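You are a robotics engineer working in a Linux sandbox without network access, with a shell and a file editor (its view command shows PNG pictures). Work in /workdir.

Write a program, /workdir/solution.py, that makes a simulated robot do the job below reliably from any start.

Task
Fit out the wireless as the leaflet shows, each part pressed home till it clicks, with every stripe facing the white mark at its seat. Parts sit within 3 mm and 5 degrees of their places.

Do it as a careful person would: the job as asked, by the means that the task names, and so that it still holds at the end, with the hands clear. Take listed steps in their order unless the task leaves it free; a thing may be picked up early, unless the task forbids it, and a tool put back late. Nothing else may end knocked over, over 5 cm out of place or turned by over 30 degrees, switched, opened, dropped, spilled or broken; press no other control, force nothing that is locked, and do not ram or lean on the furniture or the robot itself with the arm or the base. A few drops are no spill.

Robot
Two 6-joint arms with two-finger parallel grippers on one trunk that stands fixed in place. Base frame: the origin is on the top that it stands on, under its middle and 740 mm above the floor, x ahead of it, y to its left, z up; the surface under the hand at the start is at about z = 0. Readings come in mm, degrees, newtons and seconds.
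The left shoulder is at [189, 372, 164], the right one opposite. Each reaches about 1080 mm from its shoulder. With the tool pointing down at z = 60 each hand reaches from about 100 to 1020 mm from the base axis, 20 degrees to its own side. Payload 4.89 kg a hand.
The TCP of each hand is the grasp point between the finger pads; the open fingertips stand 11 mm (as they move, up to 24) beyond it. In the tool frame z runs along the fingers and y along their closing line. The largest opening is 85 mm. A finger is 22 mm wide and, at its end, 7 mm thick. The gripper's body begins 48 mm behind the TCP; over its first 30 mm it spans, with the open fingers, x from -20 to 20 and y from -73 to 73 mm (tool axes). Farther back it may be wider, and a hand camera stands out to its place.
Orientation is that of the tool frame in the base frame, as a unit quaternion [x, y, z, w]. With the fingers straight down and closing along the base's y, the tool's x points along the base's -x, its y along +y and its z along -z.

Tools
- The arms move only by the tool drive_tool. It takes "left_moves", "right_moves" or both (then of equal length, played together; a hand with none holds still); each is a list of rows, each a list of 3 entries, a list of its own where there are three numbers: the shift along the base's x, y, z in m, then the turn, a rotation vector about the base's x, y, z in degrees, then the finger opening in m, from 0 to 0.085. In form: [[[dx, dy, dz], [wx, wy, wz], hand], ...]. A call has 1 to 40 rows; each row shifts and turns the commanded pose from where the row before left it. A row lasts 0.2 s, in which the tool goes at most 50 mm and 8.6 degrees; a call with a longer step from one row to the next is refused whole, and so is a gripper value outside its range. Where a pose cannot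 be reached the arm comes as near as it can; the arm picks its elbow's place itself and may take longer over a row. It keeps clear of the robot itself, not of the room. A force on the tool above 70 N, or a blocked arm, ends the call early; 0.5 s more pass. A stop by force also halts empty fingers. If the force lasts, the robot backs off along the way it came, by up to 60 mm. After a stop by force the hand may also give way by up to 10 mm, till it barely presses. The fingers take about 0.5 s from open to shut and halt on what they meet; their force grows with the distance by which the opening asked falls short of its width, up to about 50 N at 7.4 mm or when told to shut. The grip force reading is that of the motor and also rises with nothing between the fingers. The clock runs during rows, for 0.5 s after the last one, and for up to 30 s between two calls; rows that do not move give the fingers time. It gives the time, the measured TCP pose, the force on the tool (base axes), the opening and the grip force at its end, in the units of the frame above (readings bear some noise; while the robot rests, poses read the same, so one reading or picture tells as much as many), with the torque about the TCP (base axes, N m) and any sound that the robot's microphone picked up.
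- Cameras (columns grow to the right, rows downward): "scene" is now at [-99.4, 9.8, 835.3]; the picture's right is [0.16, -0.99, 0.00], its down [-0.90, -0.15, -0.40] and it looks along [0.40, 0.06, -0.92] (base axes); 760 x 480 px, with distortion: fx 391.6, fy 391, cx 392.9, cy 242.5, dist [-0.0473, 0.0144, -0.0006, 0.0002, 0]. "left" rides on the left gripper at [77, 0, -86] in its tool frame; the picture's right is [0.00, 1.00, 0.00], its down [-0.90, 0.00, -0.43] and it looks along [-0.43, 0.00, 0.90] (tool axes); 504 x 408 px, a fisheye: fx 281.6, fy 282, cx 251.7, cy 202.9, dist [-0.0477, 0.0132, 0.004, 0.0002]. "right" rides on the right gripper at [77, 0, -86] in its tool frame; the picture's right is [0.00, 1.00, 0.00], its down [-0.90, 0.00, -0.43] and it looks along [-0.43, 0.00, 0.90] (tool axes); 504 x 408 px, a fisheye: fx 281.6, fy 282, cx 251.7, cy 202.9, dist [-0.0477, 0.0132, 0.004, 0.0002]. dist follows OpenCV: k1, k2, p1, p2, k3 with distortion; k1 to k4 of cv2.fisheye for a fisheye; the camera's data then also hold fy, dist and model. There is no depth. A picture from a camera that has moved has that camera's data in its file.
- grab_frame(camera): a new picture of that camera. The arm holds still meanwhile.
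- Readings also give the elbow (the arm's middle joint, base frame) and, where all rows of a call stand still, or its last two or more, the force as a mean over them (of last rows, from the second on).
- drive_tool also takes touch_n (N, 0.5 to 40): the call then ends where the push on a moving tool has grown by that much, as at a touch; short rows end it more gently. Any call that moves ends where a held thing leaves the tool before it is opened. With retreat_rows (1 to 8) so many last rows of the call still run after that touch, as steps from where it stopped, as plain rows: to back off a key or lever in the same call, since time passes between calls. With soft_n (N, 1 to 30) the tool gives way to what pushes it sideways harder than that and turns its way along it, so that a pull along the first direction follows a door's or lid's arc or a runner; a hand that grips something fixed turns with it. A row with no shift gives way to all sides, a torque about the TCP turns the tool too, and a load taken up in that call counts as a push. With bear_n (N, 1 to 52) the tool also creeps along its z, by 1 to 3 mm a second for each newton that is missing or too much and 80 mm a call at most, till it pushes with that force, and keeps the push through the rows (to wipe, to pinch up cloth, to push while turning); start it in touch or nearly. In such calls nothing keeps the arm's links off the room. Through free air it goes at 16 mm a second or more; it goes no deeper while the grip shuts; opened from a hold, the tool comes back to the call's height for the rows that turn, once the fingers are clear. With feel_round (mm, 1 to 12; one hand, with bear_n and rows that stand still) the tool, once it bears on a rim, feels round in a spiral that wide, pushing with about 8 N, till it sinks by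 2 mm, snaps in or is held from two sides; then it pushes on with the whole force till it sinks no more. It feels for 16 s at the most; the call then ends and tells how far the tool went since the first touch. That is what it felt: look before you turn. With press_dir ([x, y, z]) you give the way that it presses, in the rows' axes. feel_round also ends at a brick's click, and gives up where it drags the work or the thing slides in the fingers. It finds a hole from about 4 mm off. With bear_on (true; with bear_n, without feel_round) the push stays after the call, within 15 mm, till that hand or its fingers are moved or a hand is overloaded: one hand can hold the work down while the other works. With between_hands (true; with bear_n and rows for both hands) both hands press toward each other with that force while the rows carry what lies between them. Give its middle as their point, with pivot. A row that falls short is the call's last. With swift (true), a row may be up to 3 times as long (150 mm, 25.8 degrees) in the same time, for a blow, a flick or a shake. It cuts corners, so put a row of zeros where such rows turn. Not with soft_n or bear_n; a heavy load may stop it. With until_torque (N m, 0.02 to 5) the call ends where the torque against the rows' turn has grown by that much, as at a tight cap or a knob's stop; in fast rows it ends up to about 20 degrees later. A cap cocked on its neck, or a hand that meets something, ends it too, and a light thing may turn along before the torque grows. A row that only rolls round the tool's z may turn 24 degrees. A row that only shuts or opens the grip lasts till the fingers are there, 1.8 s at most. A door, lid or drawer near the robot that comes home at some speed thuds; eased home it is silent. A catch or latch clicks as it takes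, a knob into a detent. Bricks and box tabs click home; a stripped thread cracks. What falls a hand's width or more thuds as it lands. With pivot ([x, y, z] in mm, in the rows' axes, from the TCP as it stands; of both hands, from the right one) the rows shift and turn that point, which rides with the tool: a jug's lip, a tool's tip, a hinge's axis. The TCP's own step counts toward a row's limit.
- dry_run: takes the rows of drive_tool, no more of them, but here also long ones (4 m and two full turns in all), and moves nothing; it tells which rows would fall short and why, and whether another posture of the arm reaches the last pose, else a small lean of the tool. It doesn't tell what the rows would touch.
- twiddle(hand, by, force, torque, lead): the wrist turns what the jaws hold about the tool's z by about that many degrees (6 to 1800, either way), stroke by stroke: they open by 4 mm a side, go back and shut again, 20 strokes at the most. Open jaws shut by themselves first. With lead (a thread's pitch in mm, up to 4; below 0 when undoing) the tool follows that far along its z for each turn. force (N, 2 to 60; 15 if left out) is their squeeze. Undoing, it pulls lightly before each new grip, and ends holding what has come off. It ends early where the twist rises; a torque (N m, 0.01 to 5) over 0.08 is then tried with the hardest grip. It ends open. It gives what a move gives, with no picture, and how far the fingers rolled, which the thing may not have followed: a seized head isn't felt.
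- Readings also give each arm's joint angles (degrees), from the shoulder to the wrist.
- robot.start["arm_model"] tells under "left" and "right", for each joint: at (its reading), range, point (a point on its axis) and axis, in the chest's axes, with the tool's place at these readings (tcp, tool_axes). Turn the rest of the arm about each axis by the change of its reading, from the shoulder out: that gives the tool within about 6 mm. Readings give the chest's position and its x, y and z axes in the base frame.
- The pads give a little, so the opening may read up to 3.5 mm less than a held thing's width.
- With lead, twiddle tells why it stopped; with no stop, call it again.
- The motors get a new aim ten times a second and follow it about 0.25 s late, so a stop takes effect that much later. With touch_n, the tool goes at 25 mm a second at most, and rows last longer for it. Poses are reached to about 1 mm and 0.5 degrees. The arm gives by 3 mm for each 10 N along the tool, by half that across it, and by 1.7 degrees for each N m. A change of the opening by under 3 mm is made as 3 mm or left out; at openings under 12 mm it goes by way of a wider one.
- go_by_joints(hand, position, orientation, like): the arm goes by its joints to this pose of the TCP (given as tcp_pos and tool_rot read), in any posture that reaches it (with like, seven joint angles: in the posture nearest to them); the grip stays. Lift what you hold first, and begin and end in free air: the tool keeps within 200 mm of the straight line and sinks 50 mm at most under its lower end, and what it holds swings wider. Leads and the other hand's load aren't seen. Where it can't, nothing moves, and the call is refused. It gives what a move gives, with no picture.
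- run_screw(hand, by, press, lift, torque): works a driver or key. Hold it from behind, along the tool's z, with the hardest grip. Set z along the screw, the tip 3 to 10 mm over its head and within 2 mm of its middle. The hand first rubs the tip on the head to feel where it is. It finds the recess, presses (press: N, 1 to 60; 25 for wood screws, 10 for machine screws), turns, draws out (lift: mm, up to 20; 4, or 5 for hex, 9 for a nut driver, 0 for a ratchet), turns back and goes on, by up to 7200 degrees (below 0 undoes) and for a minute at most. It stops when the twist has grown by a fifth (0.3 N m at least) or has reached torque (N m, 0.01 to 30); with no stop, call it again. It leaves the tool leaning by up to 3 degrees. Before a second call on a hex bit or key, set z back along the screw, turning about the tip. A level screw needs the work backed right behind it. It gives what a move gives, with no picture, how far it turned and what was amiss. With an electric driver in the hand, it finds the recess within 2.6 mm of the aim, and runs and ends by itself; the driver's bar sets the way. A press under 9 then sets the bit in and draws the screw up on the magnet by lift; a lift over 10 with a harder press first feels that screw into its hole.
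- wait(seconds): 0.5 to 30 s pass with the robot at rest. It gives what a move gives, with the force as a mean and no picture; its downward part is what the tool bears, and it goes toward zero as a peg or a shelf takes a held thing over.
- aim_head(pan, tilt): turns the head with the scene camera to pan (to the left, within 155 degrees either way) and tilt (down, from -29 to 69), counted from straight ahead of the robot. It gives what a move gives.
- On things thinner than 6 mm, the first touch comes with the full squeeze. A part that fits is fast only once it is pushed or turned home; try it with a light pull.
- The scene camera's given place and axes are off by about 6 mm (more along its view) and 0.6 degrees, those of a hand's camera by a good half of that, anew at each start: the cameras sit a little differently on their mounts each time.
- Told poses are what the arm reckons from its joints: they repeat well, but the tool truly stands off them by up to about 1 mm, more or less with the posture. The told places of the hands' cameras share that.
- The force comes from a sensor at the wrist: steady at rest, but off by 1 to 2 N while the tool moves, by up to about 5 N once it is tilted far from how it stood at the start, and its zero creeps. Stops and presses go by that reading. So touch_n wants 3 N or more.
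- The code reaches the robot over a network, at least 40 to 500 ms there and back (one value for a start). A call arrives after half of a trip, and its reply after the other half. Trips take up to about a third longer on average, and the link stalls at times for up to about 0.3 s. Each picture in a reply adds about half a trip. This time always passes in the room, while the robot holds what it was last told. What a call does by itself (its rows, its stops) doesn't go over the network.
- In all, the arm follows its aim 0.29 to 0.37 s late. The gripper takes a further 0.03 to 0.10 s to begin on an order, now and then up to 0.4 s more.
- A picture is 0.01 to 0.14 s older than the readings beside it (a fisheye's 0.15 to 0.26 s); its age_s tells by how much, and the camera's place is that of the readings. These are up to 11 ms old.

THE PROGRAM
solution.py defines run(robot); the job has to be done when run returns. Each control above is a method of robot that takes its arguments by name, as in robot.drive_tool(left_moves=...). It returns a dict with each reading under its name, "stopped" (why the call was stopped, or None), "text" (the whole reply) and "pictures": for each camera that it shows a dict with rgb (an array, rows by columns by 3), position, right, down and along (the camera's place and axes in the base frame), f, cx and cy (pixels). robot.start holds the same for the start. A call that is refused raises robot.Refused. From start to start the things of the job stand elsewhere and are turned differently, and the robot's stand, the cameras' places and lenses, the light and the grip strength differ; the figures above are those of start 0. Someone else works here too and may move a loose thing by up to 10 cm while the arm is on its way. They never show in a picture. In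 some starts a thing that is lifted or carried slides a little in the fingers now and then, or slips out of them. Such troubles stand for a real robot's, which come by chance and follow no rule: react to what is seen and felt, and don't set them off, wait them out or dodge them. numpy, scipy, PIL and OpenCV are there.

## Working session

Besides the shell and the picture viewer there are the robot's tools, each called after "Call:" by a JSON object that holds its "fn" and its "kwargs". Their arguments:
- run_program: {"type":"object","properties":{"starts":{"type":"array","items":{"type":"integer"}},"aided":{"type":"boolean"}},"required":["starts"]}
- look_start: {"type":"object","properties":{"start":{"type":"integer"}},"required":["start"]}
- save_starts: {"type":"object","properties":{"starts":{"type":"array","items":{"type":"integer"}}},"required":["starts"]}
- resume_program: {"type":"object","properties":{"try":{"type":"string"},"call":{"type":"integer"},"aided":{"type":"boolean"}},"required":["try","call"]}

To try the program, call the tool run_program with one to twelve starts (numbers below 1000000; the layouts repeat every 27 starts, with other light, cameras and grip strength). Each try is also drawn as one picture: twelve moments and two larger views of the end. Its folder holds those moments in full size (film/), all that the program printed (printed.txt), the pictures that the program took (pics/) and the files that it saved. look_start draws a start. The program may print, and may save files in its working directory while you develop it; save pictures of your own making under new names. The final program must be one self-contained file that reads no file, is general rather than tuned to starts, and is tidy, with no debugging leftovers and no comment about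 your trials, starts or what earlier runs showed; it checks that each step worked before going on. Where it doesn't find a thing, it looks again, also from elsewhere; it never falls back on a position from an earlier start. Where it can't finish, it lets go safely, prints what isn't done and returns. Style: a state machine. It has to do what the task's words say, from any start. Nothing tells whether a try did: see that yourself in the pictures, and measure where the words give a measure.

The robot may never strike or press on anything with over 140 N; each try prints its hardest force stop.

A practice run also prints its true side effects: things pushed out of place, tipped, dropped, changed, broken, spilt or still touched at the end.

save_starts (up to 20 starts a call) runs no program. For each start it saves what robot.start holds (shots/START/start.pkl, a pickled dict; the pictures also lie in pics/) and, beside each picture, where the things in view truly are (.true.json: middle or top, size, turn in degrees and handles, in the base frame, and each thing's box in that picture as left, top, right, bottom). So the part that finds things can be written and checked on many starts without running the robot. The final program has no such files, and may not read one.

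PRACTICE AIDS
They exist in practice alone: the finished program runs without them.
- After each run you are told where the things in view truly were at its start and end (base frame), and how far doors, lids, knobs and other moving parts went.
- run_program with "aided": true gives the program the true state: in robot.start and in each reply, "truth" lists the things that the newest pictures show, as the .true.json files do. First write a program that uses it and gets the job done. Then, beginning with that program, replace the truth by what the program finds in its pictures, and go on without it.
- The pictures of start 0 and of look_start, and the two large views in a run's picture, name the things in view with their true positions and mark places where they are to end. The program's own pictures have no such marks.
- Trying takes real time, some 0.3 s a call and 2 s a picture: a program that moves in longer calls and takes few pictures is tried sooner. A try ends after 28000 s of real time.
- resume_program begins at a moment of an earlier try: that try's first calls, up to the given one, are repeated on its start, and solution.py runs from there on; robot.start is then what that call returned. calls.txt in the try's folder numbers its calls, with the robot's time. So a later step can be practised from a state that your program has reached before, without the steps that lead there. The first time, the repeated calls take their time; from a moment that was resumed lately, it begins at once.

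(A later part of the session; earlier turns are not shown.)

```bash
cd /workdir && cat src/a_base.py src/c_arm.py src/d_camera.py
```

```text
"""Fit out the wireless: five valves, two coils, two cans, the dial and two knobs.

The program is a state machine (class Job). It surveys the bench with the hand cameras and
then takes the parts in the leaflet's order. One hand picks a lying part up and passes it
to the other, which holds it by its top. The free hand's camera measures how the part and
its stripe sit in that grip. The part is lowered into its seat by feel and pressed till it
is heard to click. All lengths are in mm, all angles in degrees.
"""
import heapq
import itertools
from dataclasses import dataclass, replace
from functools import cached_property, lru_cache

import cv2
import numpy as np
from scipy.optimize import least_squares
from scipy.sparse.csgraph import dijkstra
from scipy.spatial.transform import Rotation

HANDS = ("left", "right")
X, Y, Z = np.eye(3)


# ---------------------------------------------------------------- poses

def unit(v):
    v = np.asarray(v, float)
    return v / (np.linalg.norm(v, axis=-1, keepdims=True) + 1e-12)


def heading(angle):
    """The level direction at this angle from x."""
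    a = np.radians(angle)
    return np.stack([np.cos(a), np.sin(a), np.zeros_like(a)], -1)


def bearing(v):
    return np.degrees(np.arctan2(v[..., 1], v[..., 0]))


def wrap(angle):
    return (angle + 180.0) % 360.0 - 180.0


def angle_between(a, b):
    return np.degrees(np.arccos(np.clip(np.sum(unit(a) * unit(b), -1), -1, 1)))


def shift(v):
    pose = np.eye(4)
    pose[:3, 3] = v
    return pose


def turn(rotvec):
    pose = np.eye(4)
    pose[:3, :3] = cv2.Rodrigues(np.radians(np.asarray(rotvec, float)))[0]
    return pose


def spins(angles):
    return np.array([turn(Z * angle) for angle in angles])


def frame(origin, z, x=None):
    """The pose at origin with this z axis, and with its x axis as near to x as can be."""
    z = unit(z)
    if x is None:
        x = X if abs(z[0]) < 0.8 else Y
    y = unit(np.cross(z, x))
    pose = shift(origin)
    pose[:3, :3] = np.stack([np.cross(y, z), y, z], 1)
    return pose


def upright(origin, yaw):
    return frame(origin, Z, heading(yaw))


def inverse(pose):
    return np.linalg.inv(pose)


def transform(pose, points):
    return np.asarray(points, float) @ pose[:3, :3].T + pose[:3, 3]


def difference(a, b):
    """Shift and rotation vector, in base axes, that lead from pose a to pose b."""
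    rotvec = Rotation.from_matrix(b[:3, :3] @ a[:3, :3].T).as_rotvec(degrees=True)
    return b[:3, 3] - a[:3, 3], rotvec


def between(a, b, count):
    """Evenly spaced poses after a, up to b."""
    step, rotvec = difference(a, b)
    poses = np.tile(a, (count, 1, 1))
    for pose, share in zip(poses, np.arange(1, count + 1) / count):
        pose[:3, :3] = turn(rotvec * share)[:3, :3] @ a[:3, :3]
        pose[:3, 3] += step * share
    return poses


def grid(xs, ys, z=0.0):
    """Points on a level grid: a row for each y, a column for each x."""
    return np.stack(np.meshgrid(xs, ys, [z]), -1)[:, :, 0].astype(float)


def leaning(lean, sides):
    """Lines of sight that lean from straight down, so as to look from each of the sides."""
    return -Z * np.cos(np.radians(lean)) - heading(np.asarray(sides, float)) * np.sin(np.radians(lean))


# ---------------------------------------------------------------- the robot's body

SHOULDER = np.array([60.0, -420.0, 164.0])  # of the right arm; the left is its mirror image
UPPER_ARM, FOREARM, WRIST_SIDE, WRIST_LINK, TOOL_LENGTH = 425.0, 392.0, 134.0, 100.0, 242.0
JOINT_LOW = np.array([-120.0, -70.0, 12.0, -60.0, 16.0, -172.0])
JOINT_HIGH = np.array([120.0, 95.0, 161.0, 230.0, 164.0, 172.0])
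JOINT_TRAVEL = np.array([9.0, 10.0, 7.0, 4.0, 4.0, 1.6])  # mm that a degree moves the arm
FULLY_OPEN = 85.0


def mirror(hand, poses):
    flip = np.array([1.0, -1.0 if hand == "left" else 1.0, 1.0, 1.0])
    return poses * flip[:, None] * flip


def arm_chain(q):
    """Joint places, the sideways axis and the tool poses of a right arm at angles q (n x 6)."""
    j1, j2, j3, j4, j5, j6 = np.radians(q).T[..., None]
    out = np.cos(j1) * X + np.sin(j1) * Y
    side = np.cos(j1) * Y - np.sin(j1) * X
    pitch = j2 + j3 - j4
    link = np.cos(pitch) * out - np.sin(pitch) * Z
    elbow = SHOULDER + UPPER_ARM * (np.sin(j2) * out + np.cos(j2) * Z)
    wrist = elbow + FOREARM * (np.sin(j2 + j3) * out + np.cos(j2 + j3) * Z)
    centre = wrist + WRIST_SIDE * side + WRIST_LINK * link
    z = np.cos(j5) * side - np.sin(j5) * (np.sin(pitch) * out + np.cos(pitch) * Z)
    x = -np.cos(j6) * link - np.sin(j6) * np.cross(z, link)
    poses = np.tile(np.eye(4), (len(q), 1, 1))
    poses[:, :3] = np.stack([x, np.cross(z, x), z, centre + TOOL_LENGTH * z], 2)
    return elbow, wrist, centre, side, poses


def tool_poses(hand, q):
    return mirror(hand, arm_chain(np.atleast_2d(q))[-1])


def joint_angles(hand, poses):
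    """Elbow-up joint angles (n x 6) for tool poses; a row is NaN where there are none."""
    poses = mirror(hand, np.reshape(poses, (-1, 4, 4)))
    x, z = poses[:, :3, 0], poses[:, :3, 2]
    centre = poses[:, :3, 3] - TOOL_LENGTH * z - SHOULDER
    with np.errstate(invalid="ignore"):
        reach = np.sqrt(centre[:, 0] ** 2 + centre[:, 1] ** 2 - WRIST_SIDE ** 2)
        j1 = np.radians(wrap(bearing(centre))) - np.arctan2(WRIST_SIDE, reach)
        out = heading(np.degrees(j1))
        side = np.cross(Z, out)
        j5 = np.arccos(np.sum(z * side, 1))
        pitch = np.arctan2(-np.sum(z * out, 1), -z[:, 2])
        link = np.cos(pitch)[:, None] * out - np.sin(pitch)[:, None] * Z
        j6 = np.arctan2(-np.sum(x * np.cross(z, link), 1), -np.sum(x * link, 1))
        far, high = reach - WRIST_LINK * np.cos(pitch), centre[:, 2] + WRIST_LINK * np.sin(pitch)
        j3 = np.arccos((far ** 2 + high ** 2 - UPPER_ARM ** 2 - FOREARM ** 2) / (2 * UPPER_ARM * FOREARM))
        j2 = np.arctan2(far, high) - np.arctan2(FOREARM * np.sin(j3), UPPER_ARM + FOREARM * np.cos(j3))
    q = np.degrees(np.stack([j1, j2, j3, j2 + j3 - pitch, j5, j6], 1))
    q[~(np.all((q >= JOINT_LOW) & (q <= JOINT_HIGH), 1) & (reach > 40))] = np.nan
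    return q


def beads(a, b, count, radius):
    """Balls (x, y, z, radius) in a row from a to b."""
    share = np.linspace(0, 1, count)[:, None]
    centres = np.asarray(a, float)[..., None, :] * (1 - share) + np.asarray(b, float)[..., None, :] * share
    return np.concatenate([centres, np.full(centres.shape[:-1] + (1,), radius)], -1)


def link_balls(hand, q):
    """Balls that fill the arm's links (n x k x 4); the first NEAR_LINKS end at the elbow."""
    elbow, wrist, centre, side, poses = arm_chain(np.atleast_2d(q))
    z = poses[:, :3, 2]
    balls = np.concatenate([
        beads(SHOULDER + 60 * side, SHOULDER + 158 * side, 3, 62),
        beads(SHOULDER + 138 * side, elbow + 138 * side, 10, 53),
        beads(elbow + 27 * side, elbow + 147 * side, 4, 58),
        beads(elbow + 7 * side, wrist + 7 * side, 10, 42),
        beads(wrist - 13 * side, wrist + WRIST_SIDE * side, 5, 43),
        beads(wrist + WRIST_SIDE * side, centre, 4, 43),
        beads(centre - 20 * z, centre + 100 * z, 5, 43)], 1)
    return balls * [1, -1 if hand == "left" else 1, 1, 1]


NEAR_LINKS, FAR_LINKS, ALL_LINKS = 13, 24, 41


def fingertip(width):
    """How far the fingertips stand beyond the TCP at this opening."""
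    return 11.0 + np.sqrt(57.15 ** 2 - (width / 2 - 4.9) ** 2) - 43.04


@lru_cache(200)
def hand_balls(width):
    """Balls that fill the gripper and its camera, in the tool frame."""
    tip, inner = fingertip(width), width / 2
    knuckle = np.array([0, inner + 25.7, tip - 51])
    finger = [beads([x, inner + 3.5, tip - 3.5], [x, inner + 3.5, tip - 34], 6, 3.5) for x in (-7.8, -2.6, 2.6, 7.8)]
    for x in (-3.5, 3.5):
        finger.append(beads([x, inner + 8, tip - 11], [x, inner + 8, tip - 32], 4, 5.6))
        finger.append(beads([x, inner + 13, tip - 39], knuckle + 2 * x * X, 3, 6.5))
        finger.append(beads(knuckle + 2 * x * X, [2 * x, 62, -88], 5, 10.0))
        finger.append(beads([3 * x, inner + 10, tip - 46], [3 * x, 13, -75], 4, 8.0))
    finger = np.concatenate(finger)
    body = [beads([0, -28, -70], [0, 28, -70], 3, 22.0), beads([0, -45, -92], [0, 45, -92], 2, 20.0),
            beads([0, 0, -104], [0, 0, -135], 2, 42.0), beads([42, 0, -135], [78, 0, -105], 3, 16.0),
            beads([80, 0, -96], [80, 0, -96], 1, 23.0), beads([-40, 0, -128], [-40, 0, -128], 1, 18.0)]
    return np.concatenate([finger, finger * [1, -1, 1, 1]] + body)


def place_balls(poses, balls):
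    """Balls given in a frame, for each pose of that frame (n x k x 4)."""
    poses = np.reshape(poses, (-1, 4, 4))
    centres = balls[:, :3] @ poses[:, :3, :3].transpose(0, 2, 1) + poses[:, None, :3, 3]
    return np.concatenate([centres, np.broadcast_to(balls[:, 3:], centres.shape[:2] + (1,))], 2)


def bounds(balls):
    return (balls[..., :3] - balls[..., 3:]).min(-2), (balls[..., :3] + balls[..., 3:]).max(-2)


def near_balls(balls, others, far):
    """Those of the balls (n x k x 4) that come near the others in any of the n arrangements."""
    low, high = bounds(others)
    reach = balls[..., 3:] + far
    near = (balls[..., :3] > low[:, None] - reach) & (balls[..., :3] < high[:, None] + reach)
    return balls[:, near.all(2).any(0)]


def ball_gap(a, b, far=60.0):
    """The least gap (up to far) between two sets of balls (n x k x 4; n may be 1), for each n."""
    count = max(len(a), len(b))
    a, b = near_balls(a, b, far), near_balls(b, a, far)
    gap = np.full(count, far)
    if a.size and b.size:
        a, b = (np.broadcast_to(c.astype(np.float32), (count,) + c.shape[1:]) for c in (a, b))
        for i in range(0, count, 64):
            p, q = a[i:i + 64], b[i:i + 64]
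            square = (np.sum(p[..., :3] ** 2, 2)[..., None] + np.sum(q[..., :3] ** 2, 2)[:, None]
                      - 2 * p[..., :3] @ q[..., :3].transpose(0, 2, 1))
            gap[i:i + 64] = (np.sqrt(np.abs(square)) - p[..., 3:] - q[:, None, :, 3]).min((1, 2))
    return np.minimum(gap, far)


@dataclass
class Solid:
    """A box, or a cylinder along z, about the origin of its pose."""
    pose: np.ndarray
    half: tuple
    round: bool = False

    def distance(self, points):
        p = np.abs((points - self.pose[:3, 3]) @ self.pose[:3, :3])
        if self.round:
            p = np.stack([np.hypot(p[..., 0], p[..., 1]), p[..., 2]], -1) - self.half[1:]
        else:
            p = p - self.half
        return np.linalg.norm(np.maximum(p, 0), axis=-1) + np.minimum(p.max(-1), 0)

    def hides(self, eye, points):
        """Whether the box stands between the eye and the points."""
        start = (points - self.pose[:3, 3]) @ self.pose[:3, :3]
        way = (eye - points) @ self.pose[:3, :3] + 1e-9
        middle, spread = -start / way, np.abs(self.half / way)
        enter, leave = (middle - spread).max(-1), (middle + spread).min(-1)
        return (enter < leave) & (leave > 0) & (enter < 1)


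def box(pose, centre, size):
    return Solid(pose @ shift(centre), tuple(np.array(size) / 2))


def cylinder(pose, low, high, radius):
    return Solid(pose @ shift(Z * (low + high) / 2), (radius, radius, (high - low) / 2), True)


def solid_gap(balls, solids, far=60.0):
    """The least gap (up to far) between balls (n x k x 4) and solids, for each n."""
    gap = np.full(len(balls), far)
    low, high = bounds(balls)
    for solid in solids:
        centre, extent = solid.pose[:3, 3], np.abs(solid.pose[:3, :3]) @ solid.half
        near = np.all((low < centre + extent + far) & (high > centre - extent - far), 1)
        if near.any():
            gaps = solid.distance(balls[near, :, :3]) - balls[near, :, 3]
            gap[near] = np.minimum(gap[near], gaps.min(1))
    return gap


def column(hand):
    foot = shift([SHOULDER[0], SHOULDER[1] * (-1 if hand == "left" else 1), 0])
    return [cylinder(foot, 0, 100, 76), cylinder(foot, 0, 240, 62)]


MAST = [cylinder(np.eye(4), 0, 30, 40), cylinder(frame([10, 0, 0], [-0.23, 0, 1]), 0, 880, 25)]


COLUMN_BALLS = np.concatenate([beads([60, y, 25], [60, y, 190], 7, 60) for y in (-420, 420)]
                              + [beads([15, 0, 30], [-60, 0, 400], 9, 38)])


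# ---------------------------------------------------------------- cameras

def picture_pose(picture):
    return frame(picture["position"], picture["along"], picture["right"])


class Camera:
    """The fisheye on a hand. Its true seat is the told one times a correction."""

    CLEAR_SIGHT = unit([0.0, -0.25, 1.0])  # the middle of what the fingers leave free

    def __init__(self, picture, tool):
        self.focal = np.array([picture["f"], picture["fy"]])
        self.centre = np.array([picture["cx"], picture["cy"]])
        self.dist = np.array(picture["dist"], float)
        self.shape = picture["rgb"].shape[:2]
        self.mount = inverse(tool) @ picture_pose(picture)
        self.correction = np.eye(4)
        self.line_of_sight = self.mount[:3, :3] @ self.CLEAR_SIGHT

    def stretch(self, angle):
        k, t = self.dist, angle * angle
        return 1 + t * (k[0] + t * (k[1] + t * (k[2] + t * k[3])))

    def pixels(self, local):
        across = np.hypot(local[..., 0], local[..., 1]) + 1e-9
        angle = np.minimum(np.arctan2(across, local[..., 2]), 1.7)
        return local[..., :2] * (angle * self.stretch(angle) / across)[..., None] * self.focal + self.centre

    def sees(self, pixels, border=3):
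        """Whether the pixels lie in the picture, short of its black corners."""
        inside = np.all((pixels > border) & (pixels < np.array(self.shape[::-1]) - 1 - border), -1)
        return inside & (np.linalg.norm(pixels - self.centre, axis=-1) < 290 - border)

    def would_show(self, pose, points, balls, masked):
        """Whether from this pose the points would show, past the balls and outside the masked pixels."""
        offset, centres = points - pose[:3, 3], balls[:, :3] - pose[:3, 3]
        pixels, along = self.pixels(offset @ pose[:3, :3]), unit(offset) @ centres.T
        hidden = (along > 0) & (np.sum(centres ** 2, 1) - along ** 2 < balls[:, 3] ** 2)
        return self.sees(pixels) & ~hidden.any(1) & (lookup(masked.view(np.uint8), pixels, cv2.INTER_NEAREST) == 0)

    def aims(self, target, distances, sights, yaws):
        """Tool poses that have the target in clear sight, along each of the lines of sight."""
        sight = frame(self.mount[:3, 3], self.line_of_sight, X)
        lines = np.array([frame(target - distance * unit(line), line) for distance in distances for line in sights])
        return (lines[:, None] @ spins(yaws) @ inverse(sight)).reshape(-1, 4, 4)


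class View:
    """A picture, with the distance at which the robot blocks the sight at each pixel."""

    def __init__(self, camera, picture, robot_balls):
        self.camera, self.picture = camera, picture
        self.rgb, self.told = picture["rgb"], picture_pose(picture)
        self.blocked = self.shadow(np.concatenate([robot_balls, COLUMN_BALLS]))

    @property
    def pose(self):
        return self.told @ self.camera.correction

    @property
    def eye(self):
        return self.pose[:3, 3]

    def project(self, points):
        pose = self.pose
        return self.camera.pixels((points - pose[:3, 3]) @ pose[:3, :3])

    def shadow(self, balls):
        depth = np.full(self.camera.shape, 5000, np.uint16)
        offset = balls[:, :3] - self.eye
        distance, pixels = np.linalg.norm(offset, axis=1), self.project(balls[:, :3])
        for i in np.argsort(balls[:, 3] - distance):
            if distance[i] > balls[i, 3] + 10 and offset[i] @ self.pose[:3, 2] > 0:
                size = self.camera.focal[0] * np.arcsin((balls[i, 3] + 1.5) / distance[i]) * 1.05 + 1
                cv2.circle(depth, pixels[i].round().astype(int).tolist(), int(size), int(distance[i]), -1)
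        return depth

    def shows(self, points, pixels=None):
        """Whether the points are in the picture and not behind the robot."""
        pixels = self.project(points) if pixels is None else pixels
        blocked = lookup(self.blocked, pixels, cv2.INTER_NEAREST)
        return self.camera.sees(pixels) & (blocked > np.linalg.norm(points - self.eye, axis=-1))

    @cached_property
    def grey(self):
        return np.log(self.rgb.mean(2, dtype=np.float32) + 20)

    @cached_property
    def colours(self):
        """Brightness, redness and blueness of each pixel, smoothed for finding edges."""
        return cv2.GaussianBlur(self.rgb @ np.float32([[0.25, 1, 0], [0.25, -1, -1], [0.25, 0, 1]]), (0, 0), 0.7)

    @cached_property
    def tones(self):
        """Log brightness, redness and blueness of each pixel, less those of the bench's wood near it."""
        tones = np.log(self.rgb + np.float32(6)) @ np.float32([[1 / 3, 1, 0], [1 / 3, -1, -1], [1 / 3, 0, 1]])
        bench = grid(np.arange(0, 680, 20), np.arange(-600, 600, 20))
        samples = lookup(tones, self.project(bench))[self.shows(bench)]
        samples = samples[np.all(np.abs(samples - WOOD_TONES) < [1.0, 0.14, 0.12], 1)]
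        usual = np.median(samples, 0) if len(samples) > 10 else WOOD_TONES
        wood, small = usual, cv2.resize(tones, None, fx=0.25, fy=0.25, interpolation=cv2.INTER_AREA)
        for limits, blur in (([1.0, 0.08, 0.11], 16), ([0.9, 0.055, 0.09], 9), ([0.8, 0.045, 0.08], 5)):
            mask = np.all(np.abs(small - wood) < limits, 2, keepdims=True).astype(np.float32)
            sums = cv2.GaussianBlur(np.concatenate([small * mask, mask], 2), (0, 0), blur)
            wood = (sums[..., :3] + 0.03 * wood) / (sums[..., 3:] + 0.03)
        glare = (self.rgb[..., :1] > 250) & (tones[..., 2:] < usual[2] + 0.1)  # wood too bright to tell its tones
        return (tones - cv2.resize(wood.astype(np.float32), tones.shape[1::-1])) * np.where(glare, np.float32(0.3), 1)


WOOD_TONES = np.array([4.95, 0.2, -0.32])


def lookup(image, pixels, how=cv2.INTER_LINEAR):
    """The image's values at pixels of any shape."""
    count = pixels.size // 2
    rows = np.zeros((count // 512 + 1, 512, 2), np.float32)
    rows.reshape(-1, 2)[:count] = pixels.reshape(-1, 2)
    values = cv2.remap(image, rows, None, how, borderMode=cv2.BORDER_REPLICATE)
    return values.reshape((-1,) + image.shape[2:])[:count].reshape(pixels.shape[:-1] + image.shape[2:])
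```

```bash
cd /workdir && cat src/e_motion.py src/f_sight.py
```

```text
# ---------------------------------------------------------------- moving

class Trouble(Exception):
    """A step did not work out."""


class Lost(Trouble):
    """A part is not where it was thought to be."""


class NoWay(Trouble):
    """No free way leads to a pose; nothing has been run into."""


NO_BALLS = np.zeros((0, 4))
TRANSIT_GAP = 25.0
GIVE = 0.43  # mm that an arm gives for each newton of a downward push
HARDEST_PUSH = 52.0
CRAMPED = np.array([10, 10, 10, 10, 25, 6])  # degrees from the limits
PARKED = np.array([[j1, j2, j3, j2 + j3, 90.0, 0.0] for j1 in range(-60, 81, 20)
                   for j2 in (-25, -10, 5, 20) for j3 in (50, 70, 90, 105) if j2 + j3 < 95])


class Arm:
    """What is known of one arm: its readings, the opening it was told and what it holds."""

    def __init__(self, hand, start):
        self.hand, self.other = hand, None
        self.read(start)
        self.opening, self.load = FULLY_OPEN, NO_BALLS
        self.shunned = []  # postures that could not be reached after all
        self.camera = Camera(start["pictures"][hand], self.pose)
        self.side = 1 if hand == "left" else -1

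    def read(self, reply):
        self.pose = shift(reply[self.hand + "_tcp_pos"])
        self.pose[:3, :3] = Rotation.from_quat(reply[self.hand + "_tool_rot"]).as_matrix()
        self.q = np.delete(np.array(reply[self.hand + "_joint angles"], float), 2)
        self.width = float(np.clip(reply[self.hand + "_width"], 0, FULLY_OPEN))
        self.force = np.array(reply[self.hand + "_wrist_force"], float)

    @property
    def roll(self):
        """How far the last joint is turned about the tool's z."""
        return -self.side * self.q[5]

    def tool_balls(self):
        return np.concatenate([hand_balls(self.width), self.load])

    def balls(self, q=None, tool=None):
        """The links and the hand with its load, as they stand or at each row of q."""
        poses = self.pose if q is None else tool_poses(self.hand, q)
        tool = place_balls(poses, self.tool_balls() if tool is None else tool)
        return np.concatenate([link_balls(self.hand, self.q if q is None else q), tool], 1)

    def spare_room(self, balls, solids):
        """Room beyond the margins that the links need to all else, and the hand to the robot's body."""
        links, tool = balls[:, :ALL_LINKS], balls[:, ALL_LINKS:]
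        own = column(self.hand)
        return np.min([solid_gap(links[:, 3:], solids) - 15,
                       ball_gap(tool, links[:, :NEAR_LINKS]) - 25,
                       ball_gap(links[:, FAR_LINKS + 3:], links[:, :NEAR_LINKS - 3]) - 25,
                       solid_gap(links[:, FAR_LINKS:], own) - 28, solid_gap(tool, own) - 21,
                       solid_gap(balls, column(self.other.hand) + MAST) - 20], 0)

    def travel_cost(self, q):
        """The length of the way to each posture, with an extra for those near the joints' limits."""
        spare = np.minimum(q - JOINT_LOW, JOINT_HIGH - q)
        return np.linalg.norm((q - self.q) * JOINT_TRAVEL, axis=-1) + 25 * np.maximum(CRAMPED - spare, 0).sum(-1)

    def reach(self, poses, back=0.0):
        """Joint angles for the poses; NaN unless the hand can also draw back from them by so much."""
        q = joint_angles(self.hand, poses)
        if back:
            q[~(np.abs(joint_angles(self.hand, poses @ shift(-Z * back)) - q).max(1) < 60)] = np.nan
        for posture in self.shunned:
            q[np.abs(q - posture)[:, :5].max(1) < 12] = np.nan
        return q

    def fits(self, q, solids, gap, tool=None):
        """Whether the arm has room at each posture, with this gap round its hand."""
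        balls = self.balls(q, tool)
        return (self.spare_room(balls, solids) > 0) & (solid_gap(balls[:, ALL_LINKS:], solids) > gap)


def in_order(costs, test, most=1500):
    """The indices that pass the test, the cheapest first; the test is given them in batches."""
    order = np.argsort(costs)[:min(most, np.isfinite(costs).sum())]
    for first in range(0, len(order), 40):
        batch = order[first:first + 40]
        yield from batch[test(batch)]


def joint_line(a, b, step):
    count = max(1, int(np.ceil(np.linalg.norm((b - a) * JOINT_TRAVEL) / step)))
    return a + np.arange(1, count + 1)[:, None] / count * (b - a)


def pose_line(a, b, step=45.0):
    move, rotvec = difference(a, b)
    return between(a, b, max(1, int(np.ceil(max(np.linalg.norm(move) / step, np.linalg.norm(rotvec) / 8)))))


def as_rows(start, poses):
    """Steps (shift, turn) that lead through the poses, each as long as a row may be."""
    steps, last = [], start
    for pose, following in zip(poses, list(poses[1:]) + [None]):
        if following is not None:
            move, rotvec = difference(last, following)
            if np.linalg.norm(move) < 45 and np.linalg.norm(rotvec) < 8:
                continue
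        for part in pose_line(last, pose):
            steps.append(difference(last, part))
            last = part
    return steps


class Body:
    """The two arms: reads them, plans their ways past the things on the bench, and drives them."""

    def __init__(self, robot, bench):
        self.robot, self.bench = robot, bench
        self.left, self.right = self.arms = [Arm(hand, robot.start) for hand in HANDS]
        self.left.other, self.right.other = self.right, self.left
        self.rng = np.random.default_rng(0)
        self.stopped, self.heard = None, ""

    def run_rows(self, arm, steps, rest=2, **options):
        """Plays the steps, then rests. Returns whether they ran to their end."""
        steps = list(steps) + [(np.zeros(3), np.zeros(3))] * rest
        rows = [[(move / 1000).tolist(), rotvec.tolist(), arm.opening / 1000] for move, rotvec in steps]
        for first in range(0, len(rows), 40):
            reply = self.robot.drive_tool(**{arm.hand + "_moves": rows[first:first + 40]}, **options)
            for each in self.arms:
                each.read(reply)
            self.stopped = reply["stopped"]
            self.heard += str(reply.get("heard") or "")
            for each in self.arms:
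                if len(each.load) and each.width < 8:
                    each.load = NO_BALLS
                    raise Trouble(f"a part slipped out of the {each.hand} hand")
            if self.stopped:
                return False
        return True

    def clicked(self):
        return "snap" in self.heard or "click" in self.heard

    def follow(self, arm, poses, rest=2, **options):
        """Drives through the poses; anything that keeps the hand from the last is trouble."""
        if not self.run_rows(arm, as_rows(arm.pose, poses), rest, **options):
            raise Trouble(f"the {arm.hand} arm was stopped: {self.stopped}")
        move, rotvec = difference(arm.pose, poses[-1])
        if np.linalg.norm(move) > 8 or np.linalg.norm(rotvec) > 4:
            arm.shunned.append(joint_angles(arm.hand, poses[-1])[0])
            raise Trouble(f"the {arm.hand} arm fell short")

    def glide(self, arm, goal, rest=2, **options):
        self.follow(arm, pose_line(arm.pose, goal), rest, **options)

    def settle(self, arm, goal):
        """Takes out what is left of the way to a pose."""
        move, rotvec = difference(arm.pose, goal)
        if np.linalg.norm(move) > 0.4 or np.linalg.norm(rotvec) > 0.25:
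            self.glide(arm, goal)

    def feel(self, arm, goal, force):
        """Goes slowly toward a pose. Returns whether a touch ended the way."""
        return not self.run_rows(arm, as_rows(arm.pose, pose_line(arm.pose, goal, 20)), touch_n=force)

    def push_home(self, arm, free, most_way):
        """Pushes down harder and harder, yielding sideways, till a click. Free is the force read in free air.

        Returns whether it clicked; it gives up once the hand has sunk by most_way, or at the hardest push.
        """
        top = arm.pose[2, 3]
        while not self.clicked() and arm.force[2] - free[2] < HARDEST_PUSH and top - arm.pose[2, 3] < most_way:
            step = np.append(np.clip(0.05 * (arm.force - free)[:2], -0.4, 0.4), -2.0)
            if not self.run_rows(arm, [(step, np.zeros(3))] * 2, rest=1):
                break
            print('  push', round(arm.pose[2, 3] - top, 1), arm.force, self.heard)  # DEV
        self.run_rows(arm, [(Z * GIVE * max(arm.force[2] - free[2] - 3, 0), np.zeros(3))], rest=1)
        return self.clicked()

    def roll(self, arm, angle):
        """Rolls the hand to this angle of its last joint."""
        by = angle - arm.roll
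        count = int(np.ceil(abs(by) / 20))
        if count and not self.run_rows(arm, [(np.zeros(3), arm.pose[:3, 2] * by / count)] * count, 3):
            raise Trouble(f"the {arm.hand} hand was stopped: {self.stopped}")

    def set_opening(self, arm, opening):
        opening = float(np.clip(opening, 0, FULLY_OPEN))
        if abs(opening - arm.opening) > 0.5:
            arm.opening = opening
            self.run_rows(arm, [], rest=3)

    def look(self, arm):
        picture = self.robot.grab_frame(camera=arm.hand)["pictures"][arm.hand]
        return View(arm.camera, picture, np.concatenate([each.balls(tool=hand_balls(each.width))[0] for each in self.arms]))

    def route(self, arm, goal, mind_other):
        """Joint angles along a free way to the goal's, or None."""
        solids, tool, other = self.bench.solids(), arm.tool_balls(), arm.other.balls()

        def gaps(q):
            balls = arm.balls(q, tool)
            return np.stack([arm.spare_room(balls, solids), solid_gap(balls[:, ALL_LINKS:], solids),
                             ball_gap(balls, other) if mind_other else np.full(len(q), 60.0)], 1)

        needed = np.minimum([0.0, TRANSIT_GAP, TRANSIT_GAP], gaps(np.array([arm.q, goal])).min(0) - 2)

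        def free(q):
            return np.all(gaps(q) >= needed, 1)

        direct = joint_line(arm.q, goal, 30)
        if free(direct).all():
            return direct
        nodes = self.waypoints(arm, goal)
        nodes = np.concatenate([[arm.q, goal], nodes[free(nodes)]])
        lengths = np.linalg.norm((nodes[:, None] - nodes) * JOINT_TRAVEL, axis=2) + 60
        lengths[0, 1] = lengths[1, 0] = np.inf
        passed = set()
        for _ in range(120):
            before = dijkstra(lengths, indices=1, return_predecessors=True)[1]
            if before[0] < 0:
                break
            chain = [0]
            while chain[-1] != 1:
                chain.append(before[chain[-1]])
            for a, b in zip(chain, chain[1:]):
                if (a, b) not in passed:
                    if not free(joint_line(nodes[a], nodes[b], 30)).all():
                        lengths[a, b] = lengths[b, a] = np.inf
                        break
                    passed.add((a, b))
            else:
                return np.concatenate([joint_line(nodes[a], nodes[b], 30) for a, b in zip(chain, chain[1:])])
        return None

    def waypoints(self, arm, goal):
        """Postures that a detour may pass: the ends and the way between them, raised and scattered."""
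        shares = np.concatenate([[0, 0, 0, 1, 1, 1], self.rng.uniform(0, 1, 60)])[:, None]
        q = arm.q + shares * (goal - arm.q)
        q[6:] += self.rng.normal(0, 1, (60, 6)) * [12, 8, 8, 10, 8, 15]
        poses = tool_poses(arm.hand, q)
        poses[:, 2, 3] += np.concatenate([[50, 120, 220] * 2, self.rng.uniform(0, 220, 60)])
        q = joint_angles(arm.hand, poses)
        return q[~np.isnan(q[:, 0])]

    def go_along(self, arm, way, last, rest):
        fine = np.concatenate([joint_line(a, b, 8) for a, b in zip([arm.q, *way], way)])
        poses = tool_poses(arm.hand, fine)
        poses[-1] = poses[-1] if last is None else last
        self.follow(arm, poses, rest)

    def make_way(self, arm, balls):
        """Parks the arm clear of the balls (n x k x 4), unless it is clear of them already."""
        balls = balls[::max(1, len(balls) // 12)][None, :, :].reshape(1, -1, 4)
        if ball_gap(arm.balls(), balls)[0] >= 40:
            return
        parked = PARKED.copy()
        parked[:, 5] = arm.q[5]
        places, solids = arm.balls(parked), self.bench.solids()
        gap = np.minimum(ball_gap(places, balls), ball_gap(places, arm.other.balls()))
        fits = (arm.spare_room(places, solids) > 0) & (solid_gap(places[:, ALL_LINKS:], solids) > TRANSIT_GAP)
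        cost = np.where(fits & (gap > TRANSIT_GAP), arm.travel_cost(parked) - 30 * gap, np.inf)
        for best in np.argsort(cost)[:3]:
            way = self.route(arm, parked[best], True) if np.isfinite(cost[best]) else None
            if way is not None:
                return self.go_along(arm, way, None, 1)

    def travel(self, arm, goal, rest=2, keep_other=False, then=None):
        """Goes to a pose by a free way. The other arm makes way, also for the poses in then, unless it is kept."""
        q = joint_angles(arm.hand, goal)[0]
        way = None if np.isnan(q[0]) else self.route(arm, q, keep_other)
        if way is not None and not keep_other:
            swept = arm.balls(way)
            later = [] if then is None else [arm.balls(joint_angles(arm.hand, then))]
            self.make_way(arm.other, np.concatenate([swept[::-1]] + later))
            gaps = ball_gap(swept, arm.other.balls())
            if gaps.min() < min(TRANSIT_GAP, gaps[0] - 2):
                way = self.route(arm, q, True) if gaps[-1] > 20 else None
        if way is None:
            arm.shunned += [] if keep_other else [q]
            raise NoWay(f"no free way for the {arm.hand} arm")
        self.go_along(arm, way, goal, rest)

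    def travel_to_any(self, goals, **options):
        """Goes to the first of the goals (arm, pose) to which there is a way, and returns that arm."""
        for arm, pose in itertools.islice(goals, 6):
            try:
                self.travel(arm, pose, **options)
                return arm
            except NoWay:
                continue
        raise NoWay("no place to go to can be reached")

    def viewpoints(self, arms, target, distances, sights, costs=0.0, clear_of=None):
        """Arms and poses that show the target along one of the sights, the handiest first.

        The costs go with the sights. With clear_of, hand and sight keep clear of those balls.
        """
        yaws, solids = np.arange(0, 360, 24), self.bench.solids()
        costs = np.tile(np.repeat(np.broadcast_to(costs, len(sights)), len(yaws)), len(distances))

        def options(arm):
            poses = arm.camera.aims(target, distances, sights, yaws)
            q, eyes = arm.reach(poses), (poses @ arm.camera.mount)[:, :3, 3]

            def test(batch):
                balls, out = arm.balls(q[batch]), eyes[batch] - target
                sight = beads(target + 45 * unit(out), target + 0.7 * out, 6, 14)
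                good = arm.fits(q[batch], solids, TRANSIT_GAP - 5) & (ball_gap(sight, balls[:, :ALL_LINKS]) > 10)
                good &= solid_gap(sight, column("left") + column("right") + MAST + self.bench.tall_things()) > 0
                if clear_of is not None:
                    good &= (ball_gap(balls, clear_of[None]) > TRANSIT_GAP) & (ball_gap(sight, clear_of[None]) > 0)
                return good

            total = arm.travel_cost(q) + costs
            return ((total[i], arm.hand, i, arm, poses[i]) for i in in_order(total, test))

        return (option[-2:] for option in heapq.merge(*map(options, arms)))


# ---------------------------------------------------------------- finding things by their colours

COLOURS = {  # tones relative to the wood, and how far they spread
    "wood": ([0.0, 0.0, 0.0], [0.25, 0.026, 0.045]),
    "rack": ([0.0, 0.075, 0.03], [0.2, 0.03, 0.05]),
    "cream": ([0.08, -0.09, 0.04], [0.16, 0.025, 0.04]),
    "black": ([-1.2, -0.1, 0.21], [0.35, 0.07, 0.08]),
    "grey": ([-0.25, -0.15, 0.27], [0.25, 0.045, 0.05]),
    "glass": ([-0.03, -0.09, 0.16], [0.18, 0.04, 0.05]),
    "white": ([0.35, -0.15, 0.26], [0.22, 0.045, 0.06]),
    "red": ([-0.7, 0.72, 0.17], [0.3, 0.17, 0.08]),
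    "gold": ([-0.33, 0.05, -0.34], [0.28, 0.05, 0.1]),
    "green": ([-0.76, -0.68, -0.21], [0.3, 0.18, 0.1]),
    "orange": ([-0.55, 0.42, -0.35], [0.3, 0.08, 0.11]),
    "blue": ([-0.7, -0.4, 0.73], [0.3, 0.13, 0.13]),
    "brown": ([-0.8, 0.27, -0.01], [0.3, 0.08, 0.09])}

PALE, DARK, WOODEN = "grey white glass", "brown black", "wood rack cream"


def colour_shares(tones):
    """How likely each colour is, given the tones."""
    odds = {}
    for name, (mean, spread) in COLOURS.items():
        off = np.square((tones - np.float32(mean)) / np.float32(spread)) @ np.ones(3, np.float32)
        odds[name] = np.float32(np.prod(spread) ** -0.5) / (1 + off / 6) ** 5
    total = sum(odds.values()) + 0.01
    return {name: value / total for name, value in odds.items()}


def patch(x_range, y_range, step=4.0):
    """Points (x, y) that cover a rectangle."""
    xs, ys = (np.linspace(a, b, int(abs(b - a) / step) + 1) for a, b in (x_range, y_range))
    return grid(xs, ys).reshape(-1, 3)[:, :2]


def ring(radius, count=16, centre=(0, 0)):
    return heading(np.arange(count) * 360 / count)[:, :2] * radius + centre


def border(half_x, half_y, step=12.0):
    return np.concatenate([patch((-half_x, half_x), (y, y), step) for y in (-half_y, half_y)]
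                          + [patch((x, x), (-half_y, half_y), step) for x in (-half_x, half_x)])


class Map:
    """The colours that the views show on a level plane, seen from above."""

    def __init__(self, views, height, area, step, hiding=()):
        self.origin, self.step = np.array([area[0], area[2]], float), step
        self.cells = grid(np.arange(area[0], area[1], step), np.arange(area[2], area[3], step), height)
        total, weights = np.zeros(self.cells.shape, np.float32), np.zeros(self.cells.shape[:2], np.float32)
        for view in views:
            distance = np.linalg.norm(self.cells - view.eye, axis=2)
            near = distance < 2.0 * (view.eye[2] - height)
            points = self.cells[near]
            if len(points):
                pixels = view.project(points)
                seen = view.shows(points, pixels)
                for solid in hiding:
                    seen &= ~solid.hides(view.eye, points)
                weight = seen * ((view.eye[2] - height) / distance[near]) ** 8 * (400 / distance[near]) ** 5
                weight *= np.where(lookup(view.rgb, pixels)[:, 0] > 250, 0.1, 1.0)
                total[near] += lookup(view.tones, pixels) * weight[:, None]
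                weights[near] += weight
        self.seen = np.pad(weights[1:-1, 1:-1] > 0, 1)
        self.tones = total / (weights[..., None] + 1e-12)
        self.shares = {name: share * self.seen for name, share in colour_shares(self.tones).items()}

    def layer(self, colours):
        return sum(self.shares[name] for name in colours.split())

    def scores(self, pattern, places):
        """How well a pattern (points, colours, weight) fits at each of the places (x, y, yaw)."""
        along = heading(places[:, 2]).astype(np.float32)[:, None, :2] / self.step
        centres = ((places[:, None, :2] - self.origin) / self.step).astype(np.float32)
        score = 0.0
        for points, colours, weight in pattern:
            points = points.astype(np.float32)
            pixels = centres + along * points[:, :1] + along[..., ::-1] * np.float32([-1, 1]) * points[:, 1:]
            score = score + weight * lookup(self.layer(colours), pixels).mean(1)
        return score

    def best(self, pattern, spacing, yaws):
        """The score and the place (x, y, yaw) where the pattern fits best; its origin has its first colour."""
        stride = max(1, round(spacing / self.step))
        likely = cv2.blur(self.layer(pattern[0][1]), (2 * stride + 1,) * 2)[::stride, ::stride].ravel()
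        order = np.argsort(-likely)[:min(4000, max(1, np.sum(likely > 0.2)))]
        centres = self.cells[::stride, ::stride, :2].reshape(-1, 2)[order]
        places = np.concatenate([np.repeat(centres, len(yaws), 0), np.tile(yaws, len(centres))[:, None]], 1)
        sparse = [(points[np.linspace(0, len(points) - 1, 11).astype(int)], *rest) for points, *rest in pattern]
        for stage, count in ((sparse, 1500), (pattern, 8)):
            places = places[np.argsort(-self.scores(stage, places))[:count]]
        steps = np.array(list(itertools.product((-1, 0, 1), repeat=3))) * [spacing, spacing, np.ptp(yaws[:2])]
        for scale in (0.6, 0.6, 0.4, 0.25, 0.12):
            trials = places[:, None] + scale * steps
            scores = self.scores(pattern, trials.reshape(-1, 3)).reshape(len(places), -1)
            places = trials[np.arange(len(places)), scores.argmax(1)]
        return scores.max(), places[scores.max(1).argmax()]

    def erase(self, solids, margin=0.0):
        """Blanks the cells in the solids."""
        for solid in solids:
            extent = np.abs(solid.pose[:3, :3]) @ solid.half + margin
            low, high = (np.maximum((solid.pose[:3, 3] + side * extent)[:2] - self.origin, 0) / self.step for side in (-1, 1))
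            window = np.s_[int(low[1]):int(high[1]) + 2, int(low[0]):int(high[0]) + 2]
            inside = solid.distance(self.cells[window]) < margin
            for share in self.shares.values():
                share[window][inside] = 0
```

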